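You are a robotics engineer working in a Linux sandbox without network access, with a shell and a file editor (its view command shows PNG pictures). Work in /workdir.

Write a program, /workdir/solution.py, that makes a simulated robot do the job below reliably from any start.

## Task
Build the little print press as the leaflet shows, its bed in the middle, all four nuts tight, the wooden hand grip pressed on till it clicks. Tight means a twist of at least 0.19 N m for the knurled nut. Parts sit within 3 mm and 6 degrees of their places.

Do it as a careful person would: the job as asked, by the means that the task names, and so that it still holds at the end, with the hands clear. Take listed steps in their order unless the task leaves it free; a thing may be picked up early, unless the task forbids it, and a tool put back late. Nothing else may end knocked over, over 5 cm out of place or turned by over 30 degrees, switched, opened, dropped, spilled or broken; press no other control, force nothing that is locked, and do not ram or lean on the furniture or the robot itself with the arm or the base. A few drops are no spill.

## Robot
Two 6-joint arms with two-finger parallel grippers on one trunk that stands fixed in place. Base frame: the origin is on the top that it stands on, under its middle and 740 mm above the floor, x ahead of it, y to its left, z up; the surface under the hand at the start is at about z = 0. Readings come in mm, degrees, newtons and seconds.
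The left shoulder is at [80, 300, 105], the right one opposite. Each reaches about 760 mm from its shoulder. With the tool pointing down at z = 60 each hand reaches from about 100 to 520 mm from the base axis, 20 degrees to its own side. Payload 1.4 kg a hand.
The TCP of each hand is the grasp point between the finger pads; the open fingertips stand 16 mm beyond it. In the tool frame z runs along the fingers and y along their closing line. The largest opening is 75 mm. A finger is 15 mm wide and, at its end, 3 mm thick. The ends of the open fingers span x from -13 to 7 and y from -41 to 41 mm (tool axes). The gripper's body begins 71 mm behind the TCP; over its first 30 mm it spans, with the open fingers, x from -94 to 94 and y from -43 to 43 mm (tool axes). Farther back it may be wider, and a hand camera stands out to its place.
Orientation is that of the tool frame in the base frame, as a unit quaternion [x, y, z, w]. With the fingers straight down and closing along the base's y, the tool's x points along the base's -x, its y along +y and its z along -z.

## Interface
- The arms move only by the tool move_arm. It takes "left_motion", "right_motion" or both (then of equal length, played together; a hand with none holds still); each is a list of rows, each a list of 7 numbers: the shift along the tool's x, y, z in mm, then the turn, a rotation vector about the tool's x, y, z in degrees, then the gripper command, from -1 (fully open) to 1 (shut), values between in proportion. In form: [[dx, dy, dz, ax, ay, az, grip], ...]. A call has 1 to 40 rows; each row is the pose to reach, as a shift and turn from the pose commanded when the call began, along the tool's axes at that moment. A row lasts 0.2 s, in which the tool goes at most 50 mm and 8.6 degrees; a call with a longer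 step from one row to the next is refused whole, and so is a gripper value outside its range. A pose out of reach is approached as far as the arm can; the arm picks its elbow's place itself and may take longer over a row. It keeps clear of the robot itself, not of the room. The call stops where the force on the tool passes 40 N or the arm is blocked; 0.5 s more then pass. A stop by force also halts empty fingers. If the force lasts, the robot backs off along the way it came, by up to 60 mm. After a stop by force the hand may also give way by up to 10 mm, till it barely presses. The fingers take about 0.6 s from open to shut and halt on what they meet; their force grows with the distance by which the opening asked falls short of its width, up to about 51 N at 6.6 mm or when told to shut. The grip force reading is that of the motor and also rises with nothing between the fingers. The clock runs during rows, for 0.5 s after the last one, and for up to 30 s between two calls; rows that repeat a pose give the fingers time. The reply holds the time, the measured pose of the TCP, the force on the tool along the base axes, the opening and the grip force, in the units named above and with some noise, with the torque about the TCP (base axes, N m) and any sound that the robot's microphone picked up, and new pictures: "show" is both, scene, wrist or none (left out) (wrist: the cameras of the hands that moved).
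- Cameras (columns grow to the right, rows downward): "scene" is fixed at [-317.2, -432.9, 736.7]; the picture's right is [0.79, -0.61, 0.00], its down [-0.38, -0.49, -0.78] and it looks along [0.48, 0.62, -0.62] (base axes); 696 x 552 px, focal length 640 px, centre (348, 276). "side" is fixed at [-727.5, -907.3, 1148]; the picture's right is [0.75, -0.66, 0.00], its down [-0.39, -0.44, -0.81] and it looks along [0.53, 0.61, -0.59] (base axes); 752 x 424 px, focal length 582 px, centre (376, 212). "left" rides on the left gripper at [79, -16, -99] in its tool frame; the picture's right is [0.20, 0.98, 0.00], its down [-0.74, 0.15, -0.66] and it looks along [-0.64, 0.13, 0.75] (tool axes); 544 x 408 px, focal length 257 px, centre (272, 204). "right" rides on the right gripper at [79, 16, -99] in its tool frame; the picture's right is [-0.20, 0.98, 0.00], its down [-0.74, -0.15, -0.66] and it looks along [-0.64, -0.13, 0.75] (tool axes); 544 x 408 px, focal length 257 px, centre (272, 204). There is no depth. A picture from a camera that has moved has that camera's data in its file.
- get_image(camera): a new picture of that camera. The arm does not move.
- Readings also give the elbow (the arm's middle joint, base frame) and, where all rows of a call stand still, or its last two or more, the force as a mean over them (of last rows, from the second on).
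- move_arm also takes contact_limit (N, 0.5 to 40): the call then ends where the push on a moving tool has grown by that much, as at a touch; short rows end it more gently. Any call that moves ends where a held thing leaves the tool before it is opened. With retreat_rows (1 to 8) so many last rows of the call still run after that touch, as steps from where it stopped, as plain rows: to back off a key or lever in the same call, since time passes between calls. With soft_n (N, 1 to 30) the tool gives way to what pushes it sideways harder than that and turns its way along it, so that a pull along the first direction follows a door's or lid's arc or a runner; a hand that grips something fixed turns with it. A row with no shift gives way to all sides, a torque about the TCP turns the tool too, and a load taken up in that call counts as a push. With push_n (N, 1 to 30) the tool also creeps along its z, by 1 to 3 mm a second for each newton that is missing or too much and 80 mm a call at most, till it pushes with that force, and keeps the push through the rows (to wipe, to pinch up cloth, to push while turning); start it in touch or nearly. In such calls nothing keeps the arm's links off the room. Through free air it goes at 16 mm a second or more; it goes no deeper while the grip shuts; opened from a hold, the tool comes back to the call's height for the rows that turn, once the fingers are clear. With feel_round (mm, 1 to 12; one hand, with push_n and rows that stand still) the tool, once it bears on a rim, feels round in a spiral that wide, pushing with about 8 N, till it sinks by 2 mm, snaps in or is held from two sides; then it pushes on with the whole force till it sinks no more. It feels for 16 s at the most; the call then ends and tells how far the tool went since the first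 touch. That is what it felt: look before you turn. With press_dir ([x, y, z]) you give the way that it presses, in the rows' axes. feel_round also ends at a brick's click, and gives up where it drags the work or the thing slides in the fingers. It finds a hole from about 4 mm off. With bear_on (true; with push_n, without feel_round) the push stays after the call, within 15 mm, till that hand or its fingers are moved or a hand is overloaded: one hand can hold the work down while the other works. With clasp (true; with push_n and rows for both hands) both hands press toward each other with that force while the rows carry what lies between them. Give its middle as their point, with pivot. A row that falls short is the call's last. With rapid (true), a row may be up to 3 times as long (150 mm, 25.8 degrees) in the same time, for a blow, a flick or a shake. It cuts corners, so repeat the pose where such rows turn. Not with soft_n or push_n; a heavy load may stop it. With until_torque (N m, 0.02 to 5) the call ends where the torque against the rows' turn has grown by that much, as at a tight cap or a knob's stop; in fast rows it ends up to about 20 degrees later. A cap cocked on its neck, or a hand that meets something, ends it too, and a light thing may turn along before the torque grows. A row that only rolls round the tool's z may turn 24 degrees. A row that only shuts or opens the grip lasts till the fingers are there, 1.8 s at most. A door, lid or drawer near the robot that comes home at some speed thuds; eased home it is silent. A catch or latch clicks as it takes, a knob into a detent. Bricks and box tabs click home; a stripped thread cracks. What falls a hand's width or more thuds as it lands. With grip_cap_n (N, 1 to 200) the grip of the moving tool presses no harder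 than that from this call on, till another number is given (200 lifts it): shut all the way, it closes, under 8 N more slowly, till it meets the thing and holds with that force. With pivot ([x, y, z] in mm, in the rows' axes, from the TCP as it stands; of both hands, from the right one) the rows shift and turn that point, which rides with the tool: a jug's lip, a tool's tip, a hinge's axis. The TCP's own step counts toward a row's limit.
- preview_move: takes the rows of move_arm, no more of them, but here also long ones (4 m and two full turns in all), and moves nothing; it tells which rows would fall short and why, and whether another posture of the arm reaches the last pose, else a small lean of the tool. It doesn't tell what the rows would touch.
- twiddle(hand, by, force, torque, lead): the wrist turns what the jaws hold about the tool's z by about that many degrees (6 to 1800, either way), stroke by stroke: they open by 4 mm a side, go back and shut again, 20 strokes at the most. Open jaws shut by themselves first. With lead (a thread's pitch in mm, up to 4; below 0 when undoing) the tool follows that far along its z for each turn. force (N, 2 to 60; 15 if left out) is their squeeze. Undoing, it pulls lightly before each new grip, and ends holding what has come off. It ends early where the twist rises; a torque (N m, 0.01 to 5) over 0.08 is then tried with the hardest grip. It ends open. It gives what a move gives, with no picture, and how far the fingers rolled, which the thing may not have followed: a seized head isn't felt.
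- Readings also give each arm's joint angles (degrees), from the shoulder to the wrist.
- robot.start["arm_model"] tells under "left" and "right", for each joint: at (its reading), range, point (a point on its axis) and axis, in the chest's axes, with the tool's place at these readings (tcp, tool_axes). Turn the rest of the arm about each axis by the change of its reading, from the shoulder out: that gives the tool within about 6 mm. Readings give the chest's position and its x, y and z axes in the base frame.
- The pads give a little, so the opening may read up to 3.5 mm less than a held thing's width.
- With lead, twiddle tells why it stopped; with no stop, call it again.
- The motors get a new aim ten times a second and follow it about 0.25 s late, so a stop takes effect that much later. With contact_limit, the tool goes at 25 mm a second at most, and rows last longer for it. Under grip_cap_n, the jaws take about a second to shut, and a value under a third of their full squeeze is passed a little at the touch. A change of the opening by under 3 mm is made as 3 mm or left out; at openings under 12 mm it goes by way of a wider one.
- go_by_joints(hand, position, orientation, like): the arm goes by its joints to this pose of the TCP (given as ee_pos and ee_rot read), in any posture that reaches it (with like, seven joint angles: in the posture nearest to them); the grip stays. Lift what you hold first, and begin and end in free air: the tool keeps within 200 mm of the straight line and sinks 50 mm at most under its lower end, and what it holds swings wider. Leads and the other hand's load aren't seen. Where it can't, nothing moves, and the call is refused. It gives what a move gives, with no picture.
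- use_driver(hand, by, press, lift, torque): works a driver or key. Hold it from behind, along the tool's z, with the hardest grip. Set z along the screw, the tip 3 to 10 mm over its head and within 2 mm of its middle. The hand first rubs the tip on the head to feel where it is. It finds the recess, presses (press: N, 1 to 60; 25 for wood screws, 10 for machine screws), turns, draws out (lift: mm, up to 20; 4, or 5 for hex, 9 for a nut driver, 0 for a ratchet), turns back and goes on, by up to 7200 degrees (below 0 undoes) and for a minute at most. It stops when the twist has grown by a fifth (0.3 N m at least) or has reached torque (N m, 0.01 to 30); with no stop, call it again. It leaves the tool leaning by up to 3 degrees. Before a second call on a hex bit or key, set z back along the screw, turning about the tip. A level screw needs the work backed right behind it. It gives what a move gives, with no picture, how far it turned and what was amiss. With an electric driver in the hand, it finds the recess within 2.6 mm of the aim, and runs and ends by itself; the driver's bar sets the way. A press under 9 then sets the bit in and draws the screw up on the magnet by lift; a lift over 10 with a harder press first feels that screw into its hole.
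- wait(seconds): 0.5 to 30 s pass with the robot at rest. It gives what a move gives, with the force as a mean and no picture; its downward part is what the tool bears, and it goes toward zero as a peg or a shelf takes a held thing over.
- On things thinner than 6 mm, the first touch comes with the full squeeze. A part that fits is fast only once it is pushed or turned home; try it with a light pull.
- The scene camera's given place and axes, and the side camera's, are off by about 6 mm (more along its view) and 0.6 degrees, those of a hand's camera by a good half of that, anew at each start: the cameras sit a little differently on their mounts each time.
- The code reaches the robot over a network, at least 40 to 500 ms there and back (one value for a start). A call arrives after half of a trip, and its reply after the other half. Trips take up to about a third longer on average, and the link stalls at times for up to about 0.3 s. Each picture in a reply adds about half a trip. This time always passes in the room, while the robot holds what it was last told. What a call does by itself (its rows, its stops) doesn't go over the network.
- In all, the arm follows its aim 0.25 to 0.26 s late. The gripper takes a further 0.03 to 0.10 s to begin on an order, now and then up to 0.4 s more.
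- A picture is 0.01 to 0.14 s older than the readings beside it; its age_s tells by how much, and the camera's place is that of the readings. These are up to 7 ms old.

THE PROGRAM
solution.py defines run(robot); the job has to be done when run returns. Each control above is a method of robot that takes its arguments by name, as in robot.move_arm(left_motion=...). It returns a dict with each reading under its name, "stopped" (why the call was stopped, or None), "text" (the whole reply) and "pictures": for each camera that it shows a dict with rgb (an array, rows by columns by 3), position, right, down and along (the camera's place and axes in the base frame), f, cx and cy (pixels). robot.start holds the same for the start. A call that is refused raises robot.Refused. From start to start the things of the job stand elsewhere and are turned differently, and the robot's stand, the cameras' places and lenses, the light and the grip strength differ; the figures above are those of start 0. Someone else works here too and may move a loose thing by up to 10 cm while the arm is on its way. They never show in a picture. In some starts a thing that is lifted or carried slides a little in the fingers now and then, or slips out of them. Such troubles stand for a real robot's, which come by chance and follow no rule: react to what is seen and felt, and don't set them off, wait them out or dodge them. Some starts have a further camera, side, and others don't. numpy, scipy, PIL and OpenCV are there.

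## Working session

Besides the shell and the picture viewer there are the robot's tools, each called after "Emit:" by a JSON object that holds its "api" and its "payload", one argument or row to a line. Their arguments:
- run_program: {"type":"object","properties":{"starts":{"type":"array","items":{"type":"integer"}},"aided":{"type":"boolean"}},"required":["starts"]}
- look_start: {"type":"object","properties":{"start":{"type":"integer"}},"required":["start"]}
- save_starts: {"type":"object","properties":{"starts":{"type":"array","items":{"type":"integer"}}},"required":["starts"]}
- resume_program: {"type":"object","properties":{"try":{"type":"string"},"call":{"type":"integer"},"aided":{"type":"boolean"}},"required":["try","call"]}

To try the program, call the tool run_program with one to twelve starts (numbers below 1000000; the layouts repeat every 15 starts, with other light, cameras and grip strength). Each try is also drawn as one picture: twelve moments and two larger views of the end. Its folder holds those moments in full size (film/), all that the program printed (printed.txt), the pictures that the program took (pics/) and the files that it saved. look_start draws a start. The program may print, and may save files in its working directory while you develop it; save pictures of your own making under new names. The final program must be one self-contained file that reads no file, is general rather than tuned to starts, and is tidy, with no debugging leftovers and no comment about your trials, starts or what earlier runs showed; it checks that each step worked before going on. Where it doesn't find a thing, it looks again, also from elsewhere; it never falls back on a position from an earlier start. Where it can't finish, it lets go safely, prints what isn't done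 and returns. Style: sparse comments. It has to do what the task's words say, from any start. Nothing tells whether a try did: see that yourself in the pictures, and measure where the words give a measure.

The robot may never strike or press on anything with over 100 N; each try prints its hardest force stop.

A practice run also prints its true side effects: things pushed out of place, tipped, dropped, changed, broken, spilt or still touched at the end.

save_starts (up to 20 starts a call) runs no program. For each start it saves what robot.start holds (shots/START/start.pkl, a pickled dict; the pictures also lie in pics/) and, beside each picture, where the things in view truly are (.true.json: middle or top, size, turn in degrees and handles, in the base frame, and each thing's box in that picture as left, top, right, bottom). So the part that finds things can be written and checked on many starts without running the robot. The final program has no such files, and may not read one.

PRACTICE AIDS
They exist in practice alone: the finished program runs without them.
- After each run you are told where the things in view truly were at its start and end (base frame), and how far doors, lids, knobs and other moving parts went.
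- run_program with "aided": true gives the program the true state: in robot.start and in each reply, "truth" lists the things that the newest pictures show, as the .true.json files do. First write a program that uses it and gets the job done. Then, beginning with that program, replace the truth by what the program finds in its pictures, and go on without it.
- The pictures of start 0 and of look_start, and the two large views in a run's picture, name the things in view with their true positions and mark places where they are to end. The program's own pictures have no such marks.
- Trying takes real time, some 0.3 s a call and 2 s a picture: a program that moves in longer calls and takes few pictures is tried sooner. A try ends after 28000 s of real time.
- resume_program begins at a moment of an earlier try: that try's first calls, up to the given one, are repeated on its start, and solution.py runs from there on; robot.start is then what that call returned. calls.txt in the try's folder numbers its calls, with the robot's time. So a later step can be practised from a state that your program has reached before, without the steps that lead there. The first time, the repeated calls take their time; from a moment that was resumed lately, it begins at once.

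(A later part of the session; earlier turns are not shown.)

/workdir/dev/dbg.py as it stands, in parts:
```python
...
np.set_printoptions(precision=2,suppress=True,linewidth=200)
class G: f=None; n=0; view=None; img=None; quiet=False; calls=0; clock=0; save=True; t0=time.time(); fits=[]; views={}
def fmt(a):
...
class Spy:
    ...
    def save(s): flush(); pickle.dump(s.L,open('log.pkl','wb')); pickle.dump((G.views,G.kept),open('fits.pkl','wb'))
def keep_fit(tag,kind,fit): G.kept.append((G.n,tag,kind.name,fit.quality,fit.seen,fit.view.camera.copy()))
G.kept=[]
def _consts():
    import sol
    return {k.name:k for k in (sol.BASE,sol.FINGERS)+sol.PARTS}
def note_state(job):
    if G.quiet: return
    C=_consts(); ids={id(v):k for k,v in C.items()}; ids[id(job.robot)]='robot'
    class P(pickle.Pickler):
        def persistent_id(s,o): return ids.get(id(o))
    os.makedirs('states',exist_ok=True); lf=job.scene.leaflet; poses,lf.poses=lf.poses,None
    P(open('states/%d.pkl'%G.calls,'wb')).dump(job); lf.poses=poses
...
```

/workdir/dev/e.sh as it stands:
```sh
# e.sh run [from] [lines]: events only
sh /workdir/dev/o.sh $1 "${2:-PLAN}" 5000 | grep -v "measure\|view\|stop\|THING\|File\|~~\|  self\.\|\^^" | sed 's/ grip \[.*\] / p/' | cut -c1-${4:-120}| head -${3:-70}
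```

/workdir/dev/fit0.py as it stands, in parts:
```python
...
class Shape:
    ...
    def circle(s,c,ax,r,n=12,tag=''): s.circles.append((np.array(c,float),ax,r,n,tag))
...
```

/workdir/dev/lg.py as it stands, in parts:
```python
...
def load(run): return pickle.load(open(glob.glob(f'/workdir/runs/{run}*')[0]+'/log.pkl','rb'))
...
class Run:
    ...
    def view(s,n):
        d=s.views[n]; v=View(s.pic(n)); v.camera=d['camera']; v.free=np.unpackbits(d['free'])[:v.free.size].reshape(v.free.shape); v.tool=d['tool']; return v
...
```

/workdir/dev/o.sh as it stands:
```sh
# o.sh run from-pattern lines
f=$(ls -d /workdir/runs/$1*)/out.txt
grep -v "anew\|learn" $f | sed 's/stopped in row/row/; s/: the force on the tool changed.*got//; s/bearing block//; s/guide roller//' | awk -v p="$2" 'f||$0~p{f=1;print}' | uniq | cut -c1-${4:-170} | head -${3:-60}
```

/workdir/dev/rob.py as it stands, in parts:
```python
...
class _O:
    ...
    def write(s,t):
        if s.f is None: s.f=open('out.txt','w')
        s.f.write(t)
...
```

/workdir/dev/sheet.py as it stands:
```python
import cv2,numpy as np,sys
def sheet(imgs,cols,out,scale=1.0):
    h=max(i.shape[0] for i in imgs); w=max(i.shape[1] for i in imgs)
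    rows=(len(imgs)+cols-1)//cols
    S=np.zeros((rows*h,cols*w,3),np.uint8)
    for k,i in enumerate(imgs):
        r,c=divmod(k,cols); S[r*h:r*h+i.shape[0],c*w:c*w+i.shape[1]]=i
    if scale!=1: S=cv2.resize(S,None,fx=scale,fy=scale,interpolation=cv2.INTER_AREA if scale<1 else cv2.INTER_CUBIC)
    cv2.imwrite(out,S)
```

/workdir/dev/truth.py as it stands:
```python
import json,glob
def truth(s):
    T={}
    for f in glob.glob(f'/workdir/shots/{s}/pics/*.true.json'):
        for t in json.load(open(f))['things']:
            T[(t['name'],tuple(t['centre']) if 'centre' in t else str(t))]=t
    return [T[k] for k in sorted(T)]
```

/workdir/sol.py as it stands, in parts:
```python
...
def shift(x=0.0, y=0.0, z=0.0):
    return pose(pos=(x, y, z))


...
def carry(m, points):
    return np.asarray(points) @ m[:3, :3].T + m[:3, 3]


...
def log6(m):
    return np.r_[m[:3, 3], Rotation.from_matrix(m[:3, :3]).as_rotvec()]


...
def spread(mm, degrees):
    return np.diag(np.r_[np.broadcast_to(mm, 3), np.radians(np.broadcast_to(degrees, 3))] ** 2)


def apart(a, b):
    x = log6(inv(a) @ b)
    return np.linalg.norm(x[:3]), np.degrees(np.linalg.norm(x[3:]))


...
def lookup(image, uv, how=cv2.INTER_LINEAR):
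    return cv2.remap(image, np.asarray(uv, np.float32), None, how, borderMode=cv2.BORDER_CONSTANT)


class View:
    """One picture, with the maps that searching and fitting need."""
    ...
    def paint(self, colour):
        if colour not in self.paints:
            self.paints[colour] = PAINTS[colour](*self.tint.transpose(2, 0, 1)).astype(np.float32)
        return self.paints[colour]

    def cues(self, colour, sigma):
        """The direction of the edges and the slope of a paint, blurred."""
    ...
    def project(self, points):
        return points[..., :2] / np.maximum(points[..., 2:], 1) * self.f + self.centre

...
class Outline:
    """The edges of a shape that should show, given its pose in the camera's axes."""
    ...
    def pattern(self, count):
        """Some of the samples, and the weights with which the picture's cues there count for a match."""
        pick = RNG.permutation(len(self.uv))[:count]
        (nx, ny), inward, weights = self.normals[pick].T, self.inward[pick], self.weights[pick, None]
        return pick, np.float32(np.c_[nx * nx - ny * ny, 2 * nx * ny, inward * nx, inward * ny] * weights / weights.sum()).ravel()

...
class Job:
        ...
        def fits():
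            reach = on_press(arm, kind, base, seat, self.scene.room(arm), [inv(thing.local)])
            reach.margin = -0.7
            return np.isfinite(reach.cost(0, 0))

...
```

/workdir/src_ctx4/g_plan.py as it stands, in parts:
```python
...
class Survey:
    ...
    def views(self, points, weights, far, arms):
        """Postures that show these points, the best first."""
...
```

View /workdir/runs/025_start47/film.png

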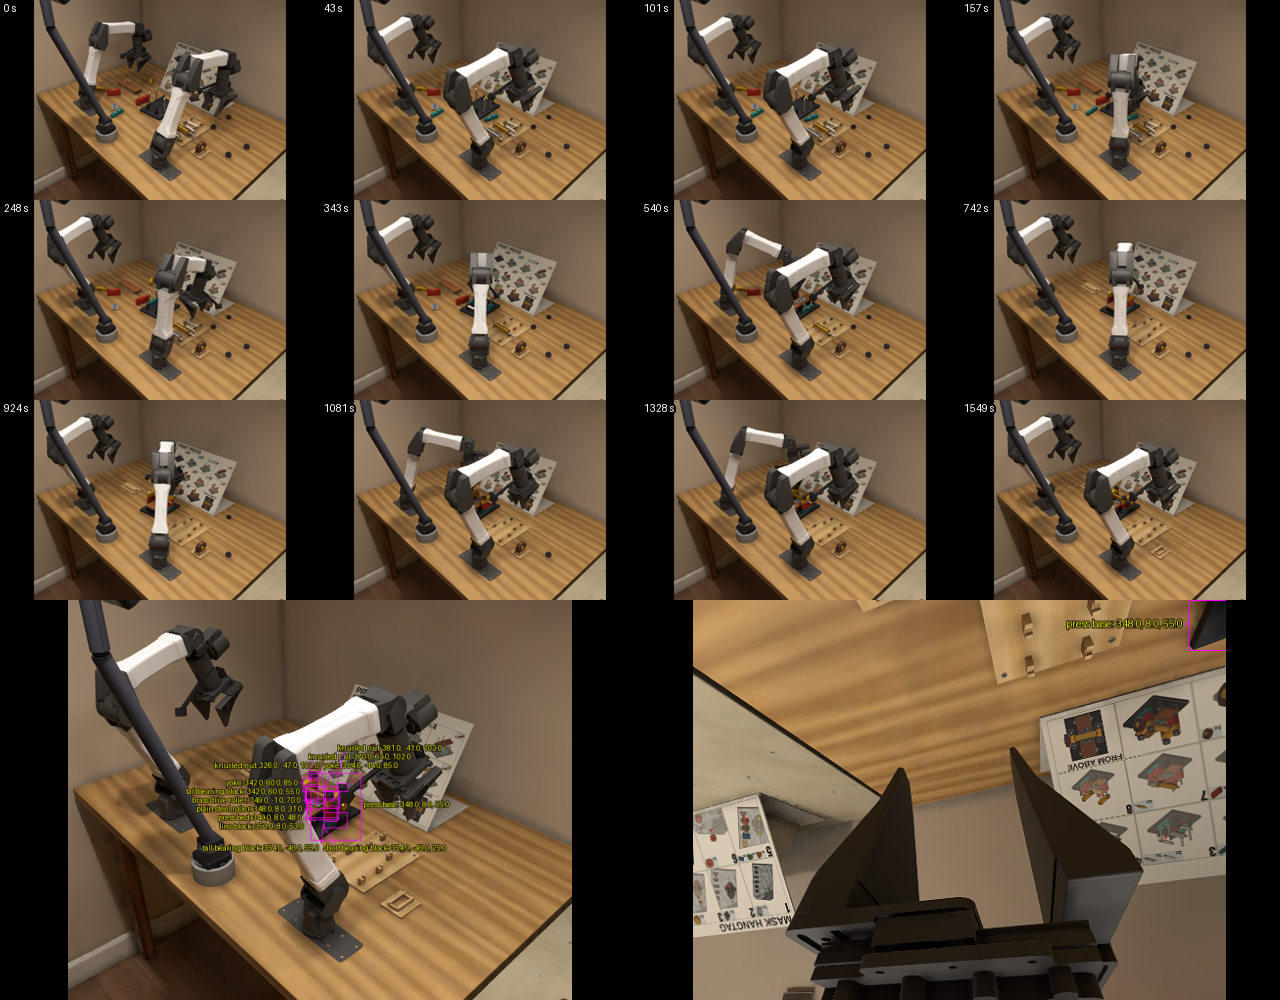

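```bash
cd /workdir; ls runs/025_start47; sh dev/e.sh 025_start47 . 400 | grep -v "\] S " | cut -c1-130 | head -170
```

```text
calls.txt
film
film.png
fits.pkl
log.pkl
out.txt
pics
printed.txt
solution.py
states
views
[10 16] found nut [ 225.14 -268.32   -0.  ] -0.20 
[10 16] found nut [ 424.78 -307.86    0.  ] 0.25 
[10 16] found brass roller [ 284.96 -224.09   12.91] -86.99 
[10 16] found white  [ 327.88 -239.73    3.93] 89.54 
[10 16] found white  [ 365.32 -218.28    4.81] 101.19 
[10 16] found hand p-87.98 
[14 31] found press base [351.27  -5.06   0.  ] 94.76 
[14 31] found short  [149.11 113.36  -0.01] 5.70 
[14 31] found short  [ 321.43 -117.97   -0.  ] 168.92 
[14 31] found tall  [322.14 109.29  -0.03] -7.10 
[21 53] found nut [ 548.38 -309.3     0.01] -0.01 
[25 66] found tall  [261.68 298.34   0.  ] 143.89 
[25 66] found yoke [527.62 261.59  -0.  ] 40.24 
[25 66] found bed [383.14 297.91  13.28] 88.08 
[29 77] found nut [ 401.13 -502.78   -0.  ] -0.00 
[40 98] found nut [ 305.93 -475.93    0.01] 0.00 
[44 104] found lino block [182.49 182.44  -0.01] 52.11 
[52 125] found yoke [233.36 404.06   0.01] 125.08 
[52 125] PLAN short  right cost 1.97 from [148.84 115.03   0.01] to [356.32 -55.27  13.97] p15.00 True 0
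[61 144] GRIP short  gap 0.00 off [ 0.28 -1.51  2.7 ]
[63 147] TROUBLE the fingers missed the short 
[63 147] PLAN short  right cost 1.97 from [150.14 121.4   -0.  ] to [356.19 -55.35  13.94] p15.00 True 0
[66 150] found short  [222.04  83.31  -0.01] 10.42 
[66 150] PLAN short  right cost 1.97 from [ 320.36 -117.43    0.01] to [356.19 -55.34  13.95] p15.00 True 0
[74 166] GRIP short  gap 15.40 off [-0.53 -0.04  0.4 ]
[83 178] peck short  miss 0.23 dist 87.18 aim 88.00 [ 1.3  0.3 -0.2]
[87 185] down short  1.39 [0.49 0.12 1.53] [-1.  -0.6 -0.4]
[92 194] inspect short  True [-0.57  0.73  0.14] [0.57 0.75 0.19]
[92 194] PLAN short  left cost 2.48 from [222.04  83.31  -0.01] to [347.75  48.99  13.9 ] p15.00 True 0
[101 210] GRIP short  gap 15.40 off [-0.33  0.3   0.46]
[111 223] peck short  miss 0.49 dist 87.61 aim 88.00 [ 1.5 -2.  -0.5]
[115 230] down short  1.85 [1.   0.69 2.23] [-1.   0.   0.1]
[120 238] inspect short  True [-0.32 -0.83  0.21] [0.32 0.85 0.22]
[120 238] PLAN white  right cost 1.65 from [ 359.35 -227.85   10.64] to [286.91  -7.25  38.54] p15.00 True 0
[127 255] GRIP white  gap 10.60 off [ 0.85 -1.17  0.76]
[140 273] peck white  miss 0.57 dist 10.89 aim 9.50 [-0.1 -0.9 -0.1]
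[144 276] down white  0.91 [0.65 0.29 1.1 ] [-0.8 -0.4  4.5]
[149 284] inspect white  True [ 0.68 -0.09  0.25] [0.69 0.45 0.38]
[149 284] PLAN white  right cost 3.37 from [ 322.47 -243.42   10.61] to [417.44   5.47  38.34] p22.00 True 0
[156 296] GRIP white  gap 10.60 off [-0.5   0.07 -0.03]
[166 310] peck white  miss 0.28 dist 10.74 aim 9.50 [1.8 0.2 0.3]
[170 314] down white  4.64 [0.04 1.09 4.76] [0.2 0.2 3. ]
[175 321] inspect white  True [0.45 0.24 0.3 ] [0.45 0.33 0.32]
[175 321] PLAN steel roller right cost 0.40 from [ 223.91 -222.78   21.84] to [353.3   -0.69  31.35] p22.00 True 0
[181 332] GRIP steel roller gap 25.00 off [-0.02  0.55 -0.2 ]
[191 348] peck steel roller miss 0.37 dist 10.33 aim 10.50 [ 0.1 -0.4 -2.8]
[195 352] down steel roller -0.18 [1.6  0.48 0.64] [ 0.1  0.1 -1.8]
[200 360] inspect steel roller True [0.37 0.18 0.32] [0.37 0.79 0.52]
[200 360] PLAN bed left cost 6.18 from [381.51 299.29  13.26] to [353.55  -0.75  44.39] p22.00 True 0
[208 379] GRIP bed gap 55.40 off [-0.47  0.45  0.43]
[219 397] peck bed miss 0.57 dist 0.73 aim -1.50 [ 0.7 -1.6  3.2]
[222 399] down bed 0.46 [1.23 0.4  0.47] [-2.   0.7  3.1]
[227 407] inspect bed True [-1.31  0.28  0.53] [1.31 0.34 0.6 ]
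[227 407] PLAN lino block right cost 2.83 from [181.92 183.02  -0.05] to [353.25  -0.91  49.31] p22.00 True 0
[236 426] GRIP lino block gap 34.60 off [0.65 0.03 1.16]
[246 442] peck lino block miss 0.38 dist 2.28 aim -1.50 [-0.1 -0.8 -0.7]
[247 445] TROUBLE the lino block has slid in the fingers
[255 460] PLAN lino block left cost 2.80 from [220.3   90.11   0.  ] to [352.93  -1.46  49.24] p22.00 True 0
[262 478] GRIP lino block gap 34.60 off [-0.32 -0.09 -0.28]
[272 496] peck lino block miss 0.35 dist 1.18 aim -1.50 [-0.3  0.2 -0.1]
[275 498] down lino block 1.70 [0.14 0.63 2.09] [ 0.6 -0.2  1.1]
[280 505] inspect lino block True [-0.14 -0.43 -0.39] [0.14 0.52 0.4 ]
[280 505] PLAN tall  left cost 0.40 from [321.8  111.83   0.02] to [347.98  50.44  35.68] p22.00 True 0
[290 519] GRIP tall  gap 15.70 off [0.47 0.04 0.59]
[301 532] peck tall  miss 0.39 dist 67.83 aim 66.00 [ 0.3  0.6 -1.2]
[305 538] down tall  0.60 [0.08 0.15 0.74] [-0.4  0.  -0.5]
[310 546] inspect tall  True [-0.3  -0.12 -0.14] [0.3  0.16 0.26]
[310 546] PLAN tall  left cost 1.57 from [260.56 301.56   0.01] to [357.18 -53.61  36.18] p30.00 True 0
[317 558] GRIP tall  gap 15.70 off [0.47 0.12 0.37]
[326 571] peck tall  miss 0.38 dist 65.79 aim 66.00 [ 0.9 -1.2 -0.8]
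[330 578] down tall  2.31 [1.54 0.2  2.95] [ 1.1 -0.5 -0.4]
[335 585] inspect tall  True [-0.13  0.54 -0.  ] [0.13 0.57 0.03]
[335 585] axle sides [np.float64(7.000717746361319), np.float64(6.395479744566022)]
[335 585] PLAN brass roller right cost 0.69 from [ 283.57 -222.05   22.03] to [352.29  -1.51  70.15] p22.00 True 0
[342 604] GRIP brass roller gap 25.30 off [-0.01  0.16  0.82]
[352 618] peck brass roller miss 0.51 dist 11.04 aim 10.50 [ 1.3  1.3 -2.7]
[356 622] down brass roller 1.40 [0.82 0.52 1.44] [-0.1 -0.2 -3.1]
[361 629] inspect brass roller True [-0.26  0.55  0.4 ] [0.26 0.66 0.47]
[361 629] PLAN yoke left cost 1.79 from [527.38 263.08  -0.01] to [348.17  50.57  74.09] p22.00 True 0
[368 644] GRIP yoke gap 15.00 off [-0.5  0.9 -0.4]
[378 659] peck yoke miss 0.52 dist 26.29 aim 27.50 [ 0.6 -0.6 -0.3]
[382 663] down yoke -1.09 [0.49 0.78 2.38] [-1.   1.  -1.4]
[387 669] inspect yoke True [-0.1  -0.26  0.54] [0.1  0.36 0.59]
[387 669] PLAN yoke left cost 4.73 from [233.36 404.06   0.01] to [357.1  -53.28  74.56] p-20.00 True 0
[393 683] GRIP yoke gap 15.00 off [ 0.9  -0.09  0.04]
[403 699] peck yoke miss 0.44 dist 27.27 aim 27.50 [ 0.5 -0.4 -1.2]
[407 703] down yoke 0.16 [0.62 0.29 0.53] [-0.9 -0.8  3.4]
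[412 710] inspect yoke True [-0.56  0.12  0.02] [0.56 0.13 0.09]
[412 710] PLAN nut right cost 0.11 from [ 419.23 -309.46    0.01] to [329.41 -55.93  94.67] p15.00 True 0
[419 728] GRIP nut gap 24.30 off [-0.83  0.57  0.21]
[430 744] peck nut miss 0.62 dist 8.51 aim 7.50 [ 0.6  0.8 -0.1]
[433 746] down nut 8.47 [1.55 0.55 8.47] [0.9 0.3 1.1]
[436 750] stroke right 160 8.00
[448 775] left 5.41 False
[456 794] left 3.71 False
[464 812] left 2.17 False
[472 832] left 0.38 False
[478 845] left -0.51 True
[484 852] T 0.00 27.17 [0.   0.19 0.36 0.35 0.44 0.49]
[489 856] PLAN nut right cost 0.11 from [ 401.13 -502.78   -0.  ] to [385.12 -50.5   94.43] p15.00 True 0
[496 868] GRIP nut gap 24.60 off [0.58 0.44 0.47]
[505 882] peck nut miss 0.61 dist 7.58 aim 7.50 [1.5 0.4 3.3]
[508 884] down nut 8.06 [1.34 0.01 8.06] [1.3 0.  3.3]
[511 888] stroke right 160 22.00
[523 915] left 6.13 False
[531 934] left 4.50 False
[539 954] left 2.82 False
[547 973] left 1.14 False
[555 992] left 0.30 True
[558 996] T 0.01 14.50 [0.   0.54 0.43]
[563 1000] PLAN nut right cost 0.40 from [ 548.38 -309.3     0.01] to [320.28  47.65  94.28] p22.00 True 0
[569 1012] GRIP nut gap 24.60 off [ 0.05  0.2  -0.03]
[579 1028] peck nut miss 0.62 dist 8.58 aim 7.50 [-0.6 -2.2 -2. ]
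[582 1030] down nut 8.33 [1.39 0.28 8.33] [-0.7  0.3 -0.8]
[585 1034] stroke left 160 8.00
[599 1066] left 5.20 False
[607 1085] left 3.45 False
[615 1104] left 1.85 False
[623 1123] left -0.08 False
[638 1140] T 0.00 167.67 [0.   0.02 0.03 0.03 0.02 0.06 0.02 0.03 0.03 0.07 0.03 0.06 0.03 0.02 0.07]
[643 1152] left -0.65 True
[659 1168] T 0.00 114.50 [0.   0.02 0.03 0.06 0.05 0.04 0.08 0.15 0.2  0.24 0.33 0.32 0.41 0.45]
[664 1173] PLAN nut right cost 0.87 from [ 305.93 -475.93    0.01] to [376.06  53.72  94.09] p30.00 True 0
[671 1187] GRIP nut gap 24.30 off [0.   0.67 0.21]
[681 1202] peck nut miss 0.41 dist 6.76 aim 7.50 [ 0.7 -0.2 -0.2]
[683 1203] down nut 6.75 [0.9  0.22 6.75] [ 1.3  1.2 -0.3]
[686 1208] stroke left 140 15.00
[700 1237] left 5.36 False
[708 1254] left 4.08 False
[716 1273] left 2.54 False
[724 1291] left 1.10 False
[732 1309] left -0.29 False
[749 1326] T 0.00 118.50 [0.   0.01 0.05 0.04 0.06 0.03 0.06 0.2  0.35 0.26 0.35 0.39 0.32 0.24 0.36 0.43 0.43]
[754 1331] PLAN hand grip right cost 2.78 from [ 241.25 -380.44   31.17] to [358.51 -71.72  70.07] p-10.00 True 0
[761 1346] GRIP hand grip gap 51.50 off [-0.36  0.03  0.09]
[771 1360] peck hand grip miss 0.24 dist 14.45 aim 10 [-1.9 -0.5 -1.1]
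[777 1366] peck hand grip miss 0.54 dist 10.81 aim 10 [-1.1 -1.2 -1.5]
[781 1369] down hand grip -0.09 [0.09 1.58 7.54] [-1.  -1.1 -0.7]
[790 1379] peck hand grip miss 0.75 dist 13.04 aim 10 [-1.4 -2.2 -0.5]
[796 1385] peck hand grip miss 0.27 dist 12.63 aim 10 [-0.1 -0.4  0.1]
[801 1390] down hand grip 15.24 [15.24  0.28  0.2 ] [-0.6 -4.3 -0.4]
[810 1399] peck hand grip miss 1.39 dist 14.50 aim 10 [-0.6 -0.2  0.2]
[817 1406] peck hand grip miss 0.24 dist 12.75 aim 10 [-0.6 -3.5  0.6]
[822 1410] down hand grip 15.27 [15.27  0.02  1.55] [ 1.  -4.8  0.8]
[830 1418] peck hand grip miss 0.50 dist 13.29 aim 10 [ 0.  -3.   0.1]
[839 1427] peck hand grip miss 0.57 dist 12.87 aim 10 [ 0.3 -2.6  0.2]
[844 1431] down hand grip 15.39 [15.39  1.78  2.96] [ 2.4 -3.6  0.8]
[852 1439] peck hand grip miss 0.58 dist 11.87 aim 10 [-1.3 -2.8 -1. ]
[856 1443] down hand grip 2.30 [2.3  0.33 2.11] [-1.4 -0.4 -1.4]
[861 1449] inspect hand grip True [2.93 0.24 0.59] [2.93 0.24 0.59]
[867 1466] squeeze 12 41.60
[868 1467] SOUND ['heard: snap']
[868 1467] squeeze 30 40.00
[869 1468] squeeze 200 39.00
[873 1472] wheel True -1.32
[877 1481] BED -2.32
[882 1489] GRIP bed gap 55.00 off [0.17 0.41 1.22]
[892 1507] BED -2.82
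[897 1514] GRIP bed gap 55.40 off [ 0.46 -0.12  0.39]
[906 1524] BED -3.26
[910 1530] GRIP bed gap 55.40 off [0.79 0.3  0.22]
[919 1540] BED -1.54
```

```bash
cd /workdir && sh dev/e.sh 025_start48 "PLAN bed" 900 | grep -v "\] S \|left [0-9-]\|GRIP" | cut -c1-110 | awk '/PLAN tall/{s=1} /PLAN nut/{s=0} !s' | head -190
```

```text
[261 433] PLAN bed left cost 5.00 from [371.34 307.99  13.05] to [328.29  34.37  44.16] p-20.00 True 0
[285 477] peck bed miss 0.63 dist 0.74 aim -1.50 [-0.3  0.6  0. ]
[288 479] down bed 0.66 [0.5  0.72 1.02] [-0.1 -0.1  1.1]
[293 485] inspect bed True [-0.53  0.38  0.62] [0.53 0.54 0.77]
[293 485] PLAN lino block left cost 2.57 from [140.95 131.55  -0.  ] to [328.66  33.8   49.  ] p15.00 True 0
[315 522] peck lino block miss 0.72 dist 0.69 aim -1.50 [ 0.4 -0.2  2.2]
[318 524] down lino block 2.35 [0.76 0.89 2.72] [0.1 0.  1.6]
[323 529] peck lino block miss 0.47 dist 2.79 aim -1.50 [ 0.1 -0.7  0.3]
[332 536] peck lino block miss 0.47 dist 2.47 aim -1.50 [ 1.9 -1.4  0.1]
[337 541] peck lino block miss 0.25 dist 2.77 aim -1.50 [-1.4  1.7 -0.3]
[345 548] peck lino block miss 0.27 dist 1.74 aim -1.50 [-0.7  1.1  0.7]
[350 552] peck lino block miss 0.61 dist 2.92 aim -1.50 [1.  0.2 1.3]
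[359 560] peck lino block miss 0.96 dist 2.32 aim -1.50 [-0.1 -0.8  2.6]
[365 566] peck lino block miss 0.29 dist 2.19 aim -1.50 [ 0.3 -0.1  2.8]
[371 571] peck lino block miss 0.54 dist 1.75 aim -1.50 [ 0.5 -1.3  2. ]
[380 578] peck lino block miss 0.77 dist 3.91 aim -1.50 [0.8 0.3 0.8]
[389 586] peck lino block miss 0.46 dist 3.32 aim -1.50 [0.1 0.5 2.7]
[395 591] peck lino block miss 0.51 dist 2.83 aim -1.50 [ 0.3 -1.2  0.5]
[400 596] peck lino block miss 0.31 dist 4.34 aim -1.50 [-0.6  0.1 -1. ]
[408 603] peck lino block miss 0.58 dist 3.96 aim -1.50 [-1.2  1.2 -1. ]
[409 606] TROUBLE the lino block does not go onto its guides
[417 619] PLAN lino block left cost 2.51 from [219.9   88.73   0.  ] to [329.01  34.54  48.87] p15.00 True 0
[436 645] peck lino block miss 0.61 dist 1.12 aim -1.50 [-0.7  0.9 -0.4]
[439 647] down lino block 1.89 [0.66 0.73 2.25] [-1.   0.5 -0.5]
[440 651] TROUBLE the lino block has slid in the fingers
[449 666] PLAN lino block left cost 2.58 from [160.19  61.68   0.  ] to [329.75  34.63  49.68] p15.00 True 0
[470 693] peck lino block miss 0.26 dist 3.58 aim -1.50 [1.5 0.  1.4]
[477 699] peck lino block miss 0.47 dist 0.56 aim -1.50 [-0.7  0.6  0.8]
[480 700] down lino block 0.41 [0.08 0.31 0.65] [-0.3 -0.1  2.5]
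[485 707] inspect lino block True [ 0.09 -0.13 -0.26] [0.09 0.22 0.42]
[645 943] PLAN nut left cost 0.05 from [167.05 -41.92   0.02] to [278.79  64.96  95.3 ] p8.00 True 0
[666 971] peck nut miss 0.77 dist 17.38 aim 7.50 [-0.8  0.8 -0.9]
[674 978] peck nut miss 0.64 dist 17.18 aim 7.50 [-0.9  1.1 -0.9]
[682 984] peck nut miss 0.28 dist 16.76 aim 7.50 [-0.3  1.1 -0.6]
[687 988] peck nut miss 0.53 dist 16.69 aim 7.50 [-0.6  0.9 -0.7]
[694 994] peck nut miss 0.63 dist 16.28 aim 7.50 [-0.5  1.2 -1.9]
[699 998] peck nut miss 0.57 dist 15.64 aim 7.50 [ 0.5  0.9 -1. ]
[706 1004] peck nut miss 0.33 dist 15.82 aim 7.50 [-1.   0.5 -1. ]
[713 1010] peck nut miss 0.50 dist 15.05 aim 7.50 [-0.4  0.2  0.6]
[718 1014] peck nut miss 0.28 dist 15.40 aim 7.50 [-0.4  0.6 -0.7]
[725 1020] peck nut miss 0.62 dist 15.07 aim 7.50 [-0.2  0.7 -0.3]
[731 1025] peck nut miss 0.50 dist 14.55 aim 7.50 [-0.4  1.3 -1. ]
[737 1030] peck nut miss 0.38 dist 14.37 aim 7.50 [-0.4  2.3 -1. ]
[746 1038] peck nut miss 1.03 dist 15.22 aim 7.50 [0.4 0.7 0.4]
[751 1042] peck nut miss 0.49 dist 14.75 aim 7.50 [-1.2  1.1 -0.5]
[752 1043] TROUBLE the nut does not go onto its guides
[760 1058] PLAN nut left cost 0.11 from [ 165.09 -145.69    0.02] to [382.67  59.07  94.68] p15.00 True 0
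[780 1083] peck nut miss 1.10 dist 8.02 aim 7.50 [ 1.1 -1.4  2.2]
[783 1085] down nut 7.86 [0.54 0.3  7.86] [ 1.9 -0.3  3.1]
[835 1188] T 0.00 24.83 [0.   0.36 0.31 0.32 0.32 0.52]
[840 1192] PLAN nut right cost 0.11 from [ 443.   -386.11    0.01] to [275.94   9.52  95.17] p15.00 True 0
[858 1219] peck nut miss 0.51 dist 16.26 aim 7.50 [ 0.  -0.3 -0.2]
[866 1226] peck nut miss 0.45 dist 16.58 aim 7.50 [ 0.4  0.4 -0.2]
[873 1231] peck nut miss 0.36 dist 16.92 aim 7.50 [-0.5 -1.6 -0.2]
[878 1235] peck nut miss 0.44 dist 16.68 aim 7.50 [ 0.1 -0.2  1.5]
[885 1241] peck nut miss 0.45 dist 16.05 aim 7.50 [-1.2 -0.5 -0.7]
[893 1248] peck nut miss 0.61 dist 16.48 aim 7.50 [-0.6 -0.9 -0.5]
[899 1253] peck nut miss 0.49 dist 15.27 aim 7.50 [ 0.4 -0.2  1.2]
[907 1260] peck nut miss 0.55 dist 15.86 aim 7.50 [-0.5 -0.3  0.2]
[913 1265] peck nut miss 0.62 dist 9.13 aim 7.50 [ 0.1  0.  -0.1]
[916 1268] down nut 8.64 [1.89 0.23 8.64] [-0.8 -0.6 -1.3]
[919 1271] stroke right 160 8.00
[966 1375] T 0.00 14.50 [0.   0.5  0.48]
[971 1379] PLAN nut left cost 0.12 from [219.6   30.13   0.  ] to [278.85  65.59  94.89] p8.00 True 0
[991 1420] peck nut miss 0.16 dist 17.43 aim 7.50 [-1.   1.2  0.2]
[1000 1427] peck nut miss 1.02 dist 17.32 aim 7.50 [-1.9  1.5 -1.1]
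[1006 1432] peck nut miss 0.52 dist 17.26 aim 7.50 [ 0.3 -0.5  1.9]
[1011 1436] peck nut miss 0.24 dist 16.34 aim 7.50 [0.8 0.9 0.7]
[1020 1443] peck nut miss 1.14 dist 16.36 aim 7.50 [-1.   0.  -0.3]
[1025 1447] peck nut miss 0.40 dist 16.29 aim 7.50 [ 0.  -0.2  0.7]
[1034 1455] peck nut miss 1.31 dist 17.32 aim 7.50 [ 0.  -0.8  1.4]
[1040 1460] peck nut miss 0.30 dist 16.05 aim 7.50 [-0.4  0.4  0.1]
[1045 1464] peck nut miss 0.52 dist 17.04 aim 7.50 [-1.7  0.6  0. ]
[1051 1469] peck nut miss 0.37 dist 16.83 aim 7.50 [-0.8  0.5 -1. ]
[1056 1473] peck nut miss 0.63 dist 16.57 aim 7.50 [ 1.7 -1.4  2.7]
[1063 1479] peck nut miss 0.57 dist 15.96 aim 7.50 [-1.3 -0.1 -1.3]
[1071 1486] peck nut miss 0.38 dist 15.88 aim 7.50 [-0.4  0.9 -0.9]
[1077 1491] peck nut miss 0.56 dist 15.44 aim 7.50 [-0.9  1.3 -0.2]
[1078 1492] TROUBLE the nut does not go onto its guides
[1087 1509] PLAN nut left cost 0.05 from [188.77  60.2    0.  ] to [278.97  65.88  94.88] p8.00 True 0
[1107 1534] peck nut miss 1.62 dist 17.81 aim 7.50 [-1.2  0.8  1.6]
[1116 1541] peck nut miss 1.00 dist 18.08 aim 7.50 [-1.1  0.9  0.4]
[1120 1545] TROUBLE the nut cannot be made out in the hand
[1126 1562] PLAN nut right cost 0.33 from [ 383.44 -330.48    0.  ] to [278.75  65.88  94.73] p15.00 True 0
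[1130 1569] found nut [ 378.62 -331.96   -0.01] -0.00 
[1130 1569] PLAN nut right cost 0.32 from [ 378.62 -331.96   -0.01] to [278.75  65.88  94.74] p15.00 True 0
[1146 1590] peck nut miss 0.25 dist 7.67 aim 7.50 [0.9 1.2 1.3]
[1149 1591] down nut 7.68 [0.66 0.01 7.68] [-0.3 -1.   1.9]
[1154 1596] inspect nut True [-0.44 -0.23  7.25] [0.44 0.23 7.25]
[1202 1704] T 0.00 14.50 [0.   0.42 0.47]
[1215 1722] PLAN nut left cost 0.40 from [337.08 180.3   -0.  ] to [379.46   3.22  93.95] p22.00 True 0
[1218 1729] found nut [333.61 181.85   0.02] 0.02 
[1218 1729] PLAN nut left cost 0.40 from [333.61 181.85   0.02] to [379.45   3.22  93.94] p22.00 True 0
[1234 1751] peck nut miss 0.42 dist 8.58 aim 7.50 [ 0.5 -0.5  0. ]
[1237 1753] down nut 7.91 [1.02 0.31 7.91] [ 1.  -1.5  3. ]
[1242 1758] inspect nut True [-0.51 -0.28  7.24] [0.51 0.28 7.24]
[1300 1869] T 0.01 27.50 [0.   0.22 0.31 0.34 0.49 0.43]
[1305 1873] PLAN hand grip right cost 2.19 from [ 236.66 -372.22   31.14] to [257.8   38.66  70.48] p-10.00 Tr
[1328 1911] peck hand grip miss 0.41 dist 12.05 aim 10 [ 0.1 -1.7 -1.5]
[1332 1914] down hand grip 1.72 [1.72 0.94 1.46] [-0.4 -0.9 -1.8]
[1337 1920] inspect hand grip True [2.23 1.   0.26] [2.23 1.   0.26]
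[1348 1948] squeeze 12 42.90
[1349 1949] SOUND ['heard: snap']
[1349 1949] squeeze 30 41.20
[1350 1950] squeeze 200 40.70
[1354 1955] wheel True 0.70
[1357 1959] BED -1.81
[1371 1981] BED -0.55
```

```bash
cd /workdir && grep -n "" runs/025_start48/out.txt | awk -F'[][ ]' '$2>=645 && $2<=684' | grep -v anew | cut -d: -f2- | cut -c1-170; cat dev/vs.py
```

```text
[645 943] view 112 left tcp [382.87  49.38 153.26] gap 75.00 q [-35.  26. -25.  77. -19.  56.]
[645 943]    measure press base q 0.91 c 0.53 s 0.20 [328.2  33.6   0.9] yaw -3.4 far 251
[645 943]    learn press base d [-0.36 -0.41  0.43] [-0.22  0.1   0.07] strain 0.5
[645 943]    measure yoke q 0.97 c 0.72 s 0.61 [380.9  30.9  74.8] yaw 86.3 far 189
[645 943]    learn yoke d [ 0.11 -0.11  0.05] [ 0.51  0.29 -0.27] strain 0.4
[645 943] inspect yoke True [ 0.12 -0.1   0.06] [0.12 0.27 0.23]
[645 943] PLAN nut left cost 0.05 from [167.05 -41.92   0.02] to [278.79  64.96  95.3 ] grip [-1.39  0.   23.89] 8.00 True 0
[648 950] view 113 left tcp [155.03 -41.73  94.17] gap 75.00 q [-71.  19.  -2.  70.   8. -71.]
[648 950]    measure nut q 0.98 c 0.80 s 1.00 [166.3 -42.1   1.8] yaw -0.2 far 206
[648 950]    learn nut d [-0.78 -0.15  1.81] [ 0.04  0.56 -0.02] strain 0.6
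[648 950]    measure nut q 0.92 c 0.66 s 1.00 [ 164.6 -145.1    2.9] yaw -0.0 far 220
[648 950]    learn nut d [0.3  1.09 2.86] [ 0.69  0.34 -0.  ] strain 2.0
[653 957] GRIP nut gap 25.00 off [-0.55 -1.04 -0.09]
[657 963] view 114 left tcp [276.9   64.33 154.08] gap 25.00 q [-47.  13.  -7.  76.   1.  -5.]
[657 963]    measure press base q 0.93 c 0.60 s 0.46 [329.   35.    0.1] yaw -3.3 far 283
[657 963]    learn press base d [ 0.39  1.14 -0.29] [-0.09  0.01  0.1 ] strain 0.5
[657 963]    measure nut q 0.63 c 0.60 s 0.57 [282.3  60.  133. ] yaw -43.4 far 145
[657 963]    learn nut d [5.63 1.19 2.71] [-0.18 -0.19 -0.01] strain 18.1
[660 966] view 115 left tcp [275.03  70.15 133.15] gap 25.00 q [-46.  12.  -2.  72.   1.  -4.]
[660 966]    measure press base q 0.93 c 0.63 s 0.44 [329.2  34.4   0.9] yaw -3.4 far 269
[660 966]    learn press base d [0.56 0.36 0.54] [-0.11 -0.    0.06] strain 0.5
[660 966]    measure nut q 0.56 c 0.60 s 0.58 [279.4  67.1 112.4] yaw -43.4 far 144
[660 966]    learn nut d [ 0.59  0.79 -0.41] [-0.31 -0.18  0.06] strain 5.1
[666 971]   stop left stopped in row 3 (left hand): the force on the tool changed by as much as was asked; the commanded pose now lies on the row's line, as far along as 
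[666 971] peck nut miss 0.77 dist 17.38 aim 7.50 [-0.8  0.8 -0.9]
[669 973] view 116 left tcp [276.19  67.66 134.21] gap 24.80 q [-46.  13.  -2.  72.   0.  -4.]
[669 973]    measure press base q 0.95 c 0.60 s 0.45 [328.2  34.    0.2] yaw -3.4 far 268
[669 973]    learn press base d [-0.54 -0.12 -0.26] [0.02 0.14 0.01] strain 0.7
[669 973]    measure nut q 0.55 c 0.61 s 0.57 [281.2  64.9 113.9] yaw -43.3 far 144
[669 973]    learn nut d [ 0.57  0.56 -0.91] [-0.23  0.73  0.04] strain 2.7
[674 978]   stop left stopped in row 3 (left hand): the force on the tool changed by as much as was asked; the commanded pose now lies on the row's line, as far along as 
[674 978] peck nut miss 0.64 dist 17.18 aim 7.50 [-0.9  1.1 -0.9]
[677 979] view 117 left tcp [274.52  66.67 134.19] gap 24.80 q [-46.  12.  -2.  72.   0.  -4.]
[677 979]    measure press base q 0.91 c 0.61 s 0.46 [328.   33.1   0.8] yaw -3.7 far 268
[677 979]    learn press base d [-0.48 -1.04  0.37] [ 0.01 -0.2  -0.25] strain 3.2
[677 979]    measure nut q 0.52 c 0.63 s 0.57 [279.8  64.3 113.1] yaw -43.4 far 144
[677 979]    learn nut d [ 0.73  0.46 -1.1 ] [-0.02  0.82  0.03] strain 1.8
[682 984]   stop left stopped in row 3 (left hand): the force on the tool changed by as much as was asked; the commanded pose now lies on the row's line, as far along as 
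[682 984] peck nut miss 0.28 dist 16.76 aim 7.50 [-0.3  1.1 -0.6]
import sys,cv2; sys.path.insert(0,'/workdir/dev')
from sheet import sheet
import glob
run=glob.glob(f'/workdir/runs/{sys.argv[1]}*')[0]; ns=sys.argv[2].split(','); sc=float(sys.argv[3]) if len(sys.argv)>3 else .6
ims=[]
for n in ns:
    im=cv2.imread(f'{run}/views/{int(n):03d}.jpg'); cv2.putText(im,n,(5,30),0,1,(0,255,0),2)
    if len(sys.argv)>4:
        a,b,c,d=map(int,sys.argv[4].split(',')); im=im[b:d,a:c]
    ims.append(im)
sheet(ims,min(len(ims),2 if len(ims)<5 else 3),'/workdir/v/a.png',sc)
```

```bash
cd /workdir && python dev/vs.py 025_start48 113,114,115,117 1.2 300,150,800,600
```

```text
(no output)
```

View /workdir/v/a.png

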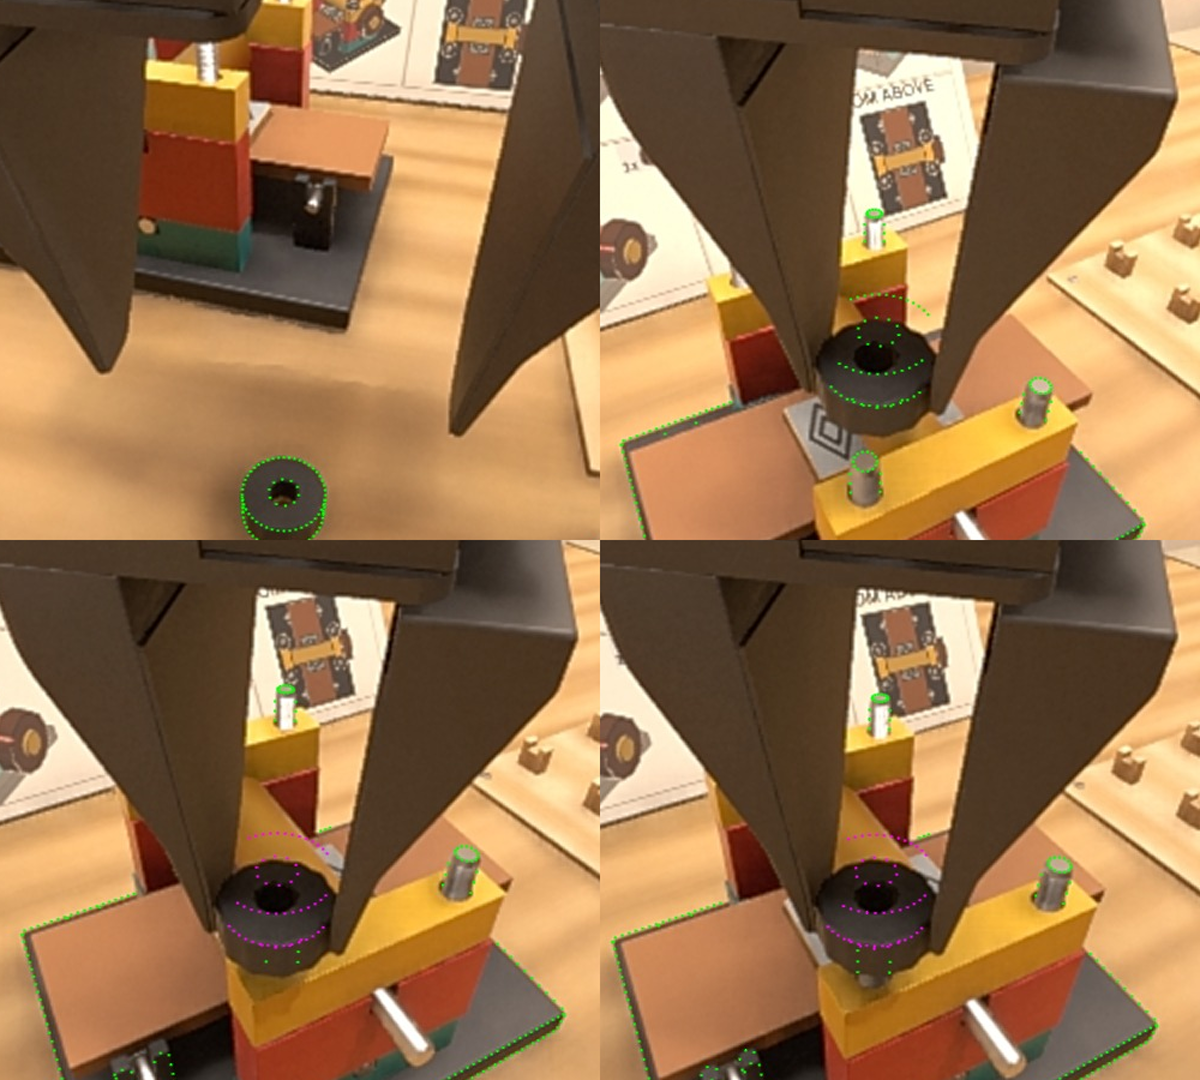

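```bash
cd /workdir && python - <<'E'
import re
s=open('dev/dbg.py').read()
s=s.replace("def keep_fit(tag,kind,fit): G.kept.append((G.n,tag,kind.name,fit.quality,fit.seen,fit.view.camera.copy()))",
'''def keep_fit(tag,kind,fit):
    import sol
    names={id(k.shape):('shape',k.name) for k in (sol.BASE,)+sol.PARTS}; names.update({id(k.stand):('stand',k.name) for k in sol.PARTS if k.stand})
    held=any(a.load and a.load.kind is kind and sol.apart(a.load.at,fit.view.camera@fit.guess)[0]<12 for a in G.scene.arms) if G.scene else False
    G.kept.append((G.n,tag,kind.name,fit.quality,fit.seen,fit.view.camera.copy(),dict(guess=fit.guess,prior=fit.prior,held=held,own=kind.family is kind,others=[(names.get(id(s)),a) for s,a in fit.others])))''')
s=s.replace("class G: f=None;","class G: scene=None; f=None;")
s=s.replace("def note_state(job):\n","def note_state(job):\n    G.scene=job.scene\n")
open('dev/dbg.py','w').write(s)
E
cat > dev/replay.py <<'E'
# replay a run offline with the present sol.py (must be the same code): rewrites fits.pkl
import sys,os,pickle,glob; sys.path[:0]=['/workdir','/workdir/dev']
import dbg,sol
run=glob.glob(f'/workdir/runs/{sys.argv[1]}*')[0]; L=pickle.load(open(run+'/log.pkl','rb'))
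class R:
    start=L[0][2]; i=0
    class Refused(Exception): pass
    def __getattr__(s,name):
        def call(**k):
            s.i+=1; assert L[s.i][0]==name,(s.i,name,L[s.i][0]); return L[s.i][2]
        return call
os.makedirs('/tmp/rp'+sys.argv[1],exist_ok=True); os.chdir('/tmp/rp'+sys.argv[1]); dbg.G.save=False
spy=dbg.Spy(R())
try: sol.run(spy)
finally: pickle.dump((dbg.G.views,dbg.G.kept),open(run+'/fits.pkl','wb')); print(dbg.G.calls)
E
cat dev/seed.py | head -5; ls -la runs/025_start48/*.pkl; du -sh runs; df -h /workdir | tail -1
(OMP_NUM_THREADS=1 python dev/replay.py 025_start47 & OMP_NUM_THREADS=1 python dev/replay.py 025_start48; wait) 2>&1 | tail
```

```text
import os,re,dbg
from sol import *
from truth import truth
NAME={'press base':BASE,'short bearing block':SHORT,'tall bearing block':TALL,'yoke':YOKE,'plain steel roller':STEEL,'brass drive roller':BRASS,'white guide roller':GUIDE,'press bed':BED,'lino block':LINO,'knurled nut':NUT}
def start_no(): return int(re.search(r'start(\d+)',os.getcwd()).group(1))
-rw-r--r-- 1 agent agent   6334895 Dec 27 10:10 runs/025_start48/fits.pkl
-rw-r--r-- 1 agent agent 154160692 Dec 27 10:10 runs/025_start48/log.pkl
3.6G	runs
/dev/vda        252G  5.4G   76G   7% /
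Trouble: the lino block has slid in the fingers.
The press is built.
920
Trouble: the lino block does not go onto its guides.
Trouble: the lino block has slid in the fingers.
Trouble: the nut does not go onto its guides.
Trouble: the nut does not go onto its guides.
Trouble: the nut cannot be made out in the hand.
The press is built.
1372
```

```bash
cd /workdir && cat > dev/fb.py <<'E'
# fit test-bed: Fits(run).each(kind name, held) gives (n, view, kind, guess, doubt, others, old seen, old q)
import sys,pickle,glob; sys.path[:0]=['/workdir','/workdir/dev']
import dbg,sol; from sol import *
dbg.G.quiet=True
K={k.name:k for k in (BASE,)+PARTS}
class Fits:
    def __init__(s,run):
        s.dir=glob.glob(f'/workdir/runs/{run}*')[0]; s.L=pickle.load(open(s.dir+'/log.pkl','rb')); s.views,s.kept=pickle.load(open(s.dir+'/fits.pkl','rb'))
    def view(s,n):
        d=s.views[n]; v=View(s.L[d['call']][2]['pictures'][d['side']]); v.camera=d['camera'].copy()
        v.free=np.unpackbits(d['free'])[:v.free.size].reshape(v.free.shape); v.d=d; return v
    def each(s,name,held=None,first=True,tag='measure'):
        last=None
        for n,t,nm,q,seen,cam,x in s.kept:
            if nm==name and t==tag and held in (None,x['held']) and x['own'] and not (first and last==n):
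                last=n; v=s.view(n); v.camera=cam
                others=[(K[k[1]].shape if k[0]=='shape' else K[k[1]].stand,a) for k,a in x['others'] if k]
                yield n,v,K[nm],x['guess'],np.linalg.inv(x['prior']),others,seen,q
def draw(v,shape,seen,others=(),zoom=4,half=45,col=(0,255,0),centre=None,im=None):
    c=np.int32(v.project((seen if centre is None else centre)[:3,3])); 
    if im is None:
        im=(255*(v.rgb[:,:,::-1]/255.)**.7).astype('u1'); im=cv2.resize(im,None,fx=zoom,fy=zoom,interpolation=cv2.INTER_CUBIC)
    for q in Outline(v,shape,seen,others).uv: cv2.circle(im,tuple(np.int32(np.round(((q+.5)*zoom-.5)*16))),14,col,-1,cv2.LINE_AA,4)
    return im
def crop(v,im,seen,zoom=4,half=45):
    c=np.int32(v.project(seen[:3,3])); im=cv2.copyMakeBorder(im,*[half*zoom]*4,0); return np.ascontiguousarray(im[c[1]*zoom:(c[1]+2*half)*zoom,c[0]*zoom:(c[0]+2*half)*zoom][::-1,::-1])
E
cat > /tmp/t.py <<'E'
import sys; sys.path[:0]=['/workdir/dev']
from fb import *
from sheet import sheet
F=Fits('025_start48'); ims=[]
for n,v,k,g,D,o,seen,q in F.each('nut',True):
    if n in (114,115):
        f=Fit(v,k.shape,g,D,o); f0=Fit(v,k.shape,g,spread(.3,.3),o)
        print(n,q,f.quality,log6(inv(g)@f.seen)[:3],f0.quality,np.sqrt(np.diag(D)))
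        if n==114:
            im=draw(v,k.shape,g,o,6); ims.append(crop(v,im,g,6)); 
            ims.append(crop(v,cv2.resize(np.uint8(v.paint('black')*255*(0.5+0.5*v.free)),None,fx=6,fy=6)[...,None].repeat(3,2),g,6))
            c=v.cues('black',1.3); ims.append(crop(v,cv2.resize(np.uint8(np.clip(128+c[...,:3]*100,0,255)),None,fx=6,fy=6),g,6))
            line=Outline(v,k.shape,g,o); pick,w=line.pattern(170)
            for dz in np.arange(-9,9.1,1.5):
                print(dz,' '.join('%5.2f'%(lookup(c,v.project(carry(g@shift(dx,0,dz),line.points[pick]))[None]).ravel()@w) for dx in np.arange(-9,9.1,1.5)))
sheet(ims,3,'/workdir/v/a.png',.8)
E
python /tmp/t.py
```

```text
114 0.6272743609460191 0.6738233074117818 [5.54 0.9  3.29] 0.851348223548984 [2.17 0.49 2.05 0.01 0.05 0.01]
-9.0  0.13  0.06  0.00  0.01  0.14  0.27  0.23  0.14  0.05 -0.01  0.20  0.38  0.32
-7.5  0.11  0.03 -0.00  0.08  0.27  0.27  0.17  0.06 -0.03  0.14  0.40  0.35  0.22
-6.0  0.09  0.01  0.03  0.24  0.31  0.20  0.08 -0.04  0.08  0.39  0.39  0.22  0.11
-4.5  0.05 -0.01  0.17  0.34  0.25  0.12 -0.03  0.03  0.35  0.43  0.22  0.09  0.07
-3.0 -0.01  0.09  0.32  0.29  0.16  0.00 -0.00  0.30  0.45  0.24  0.07  0.06  0.18
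-1.5  0.03  0.28  0.32  0.19  0.05 -0.00  0.24  0.45  0.25  0.05  0.04  0.17  0.41
0.0  0.21  0.33  0.22  0.10  0.02  0.19  0.43  0.27  0.04  0.02  0.16  0.42  0.46
1.5  0.32  0.25  0.13  0.06  0.16  0.39  0.27  0.04  0.01  0.14  0.42  0.50  0.26
3.0  0.27  0.16  0.10  0.15  0.35  0.26  0.04 -0.01  0.12  0.41  0.53  0.28  0.07
4.5  0.19  0.14  0.14  0.31  0.24  0.03 -0.01  0.09  0.39  0.55  0.29  0.08  0.00
6.0  0.18  0.15  0.26  0.23  0.03 -0.01  0.07  0.33  0.56  0.32  0.08  0.01  0.05
7.5  0.16  0.21  0.22  0.04 -0.02  0.07  0.27  0.55  0.34  0.09  0.03  0.06  0.09
9.0  0.17  0.19  0.05 -0.02  0.06  0.20  0.50  0.38  0.10  0.04  0.08  0.10  0.05
115 0.5629071235443188 0.5483865812225622 [ 0.53  0.78 -0.33] 0.505127195136588 [2.12 0.49 2.06 0.01 0.05 0.01]
```

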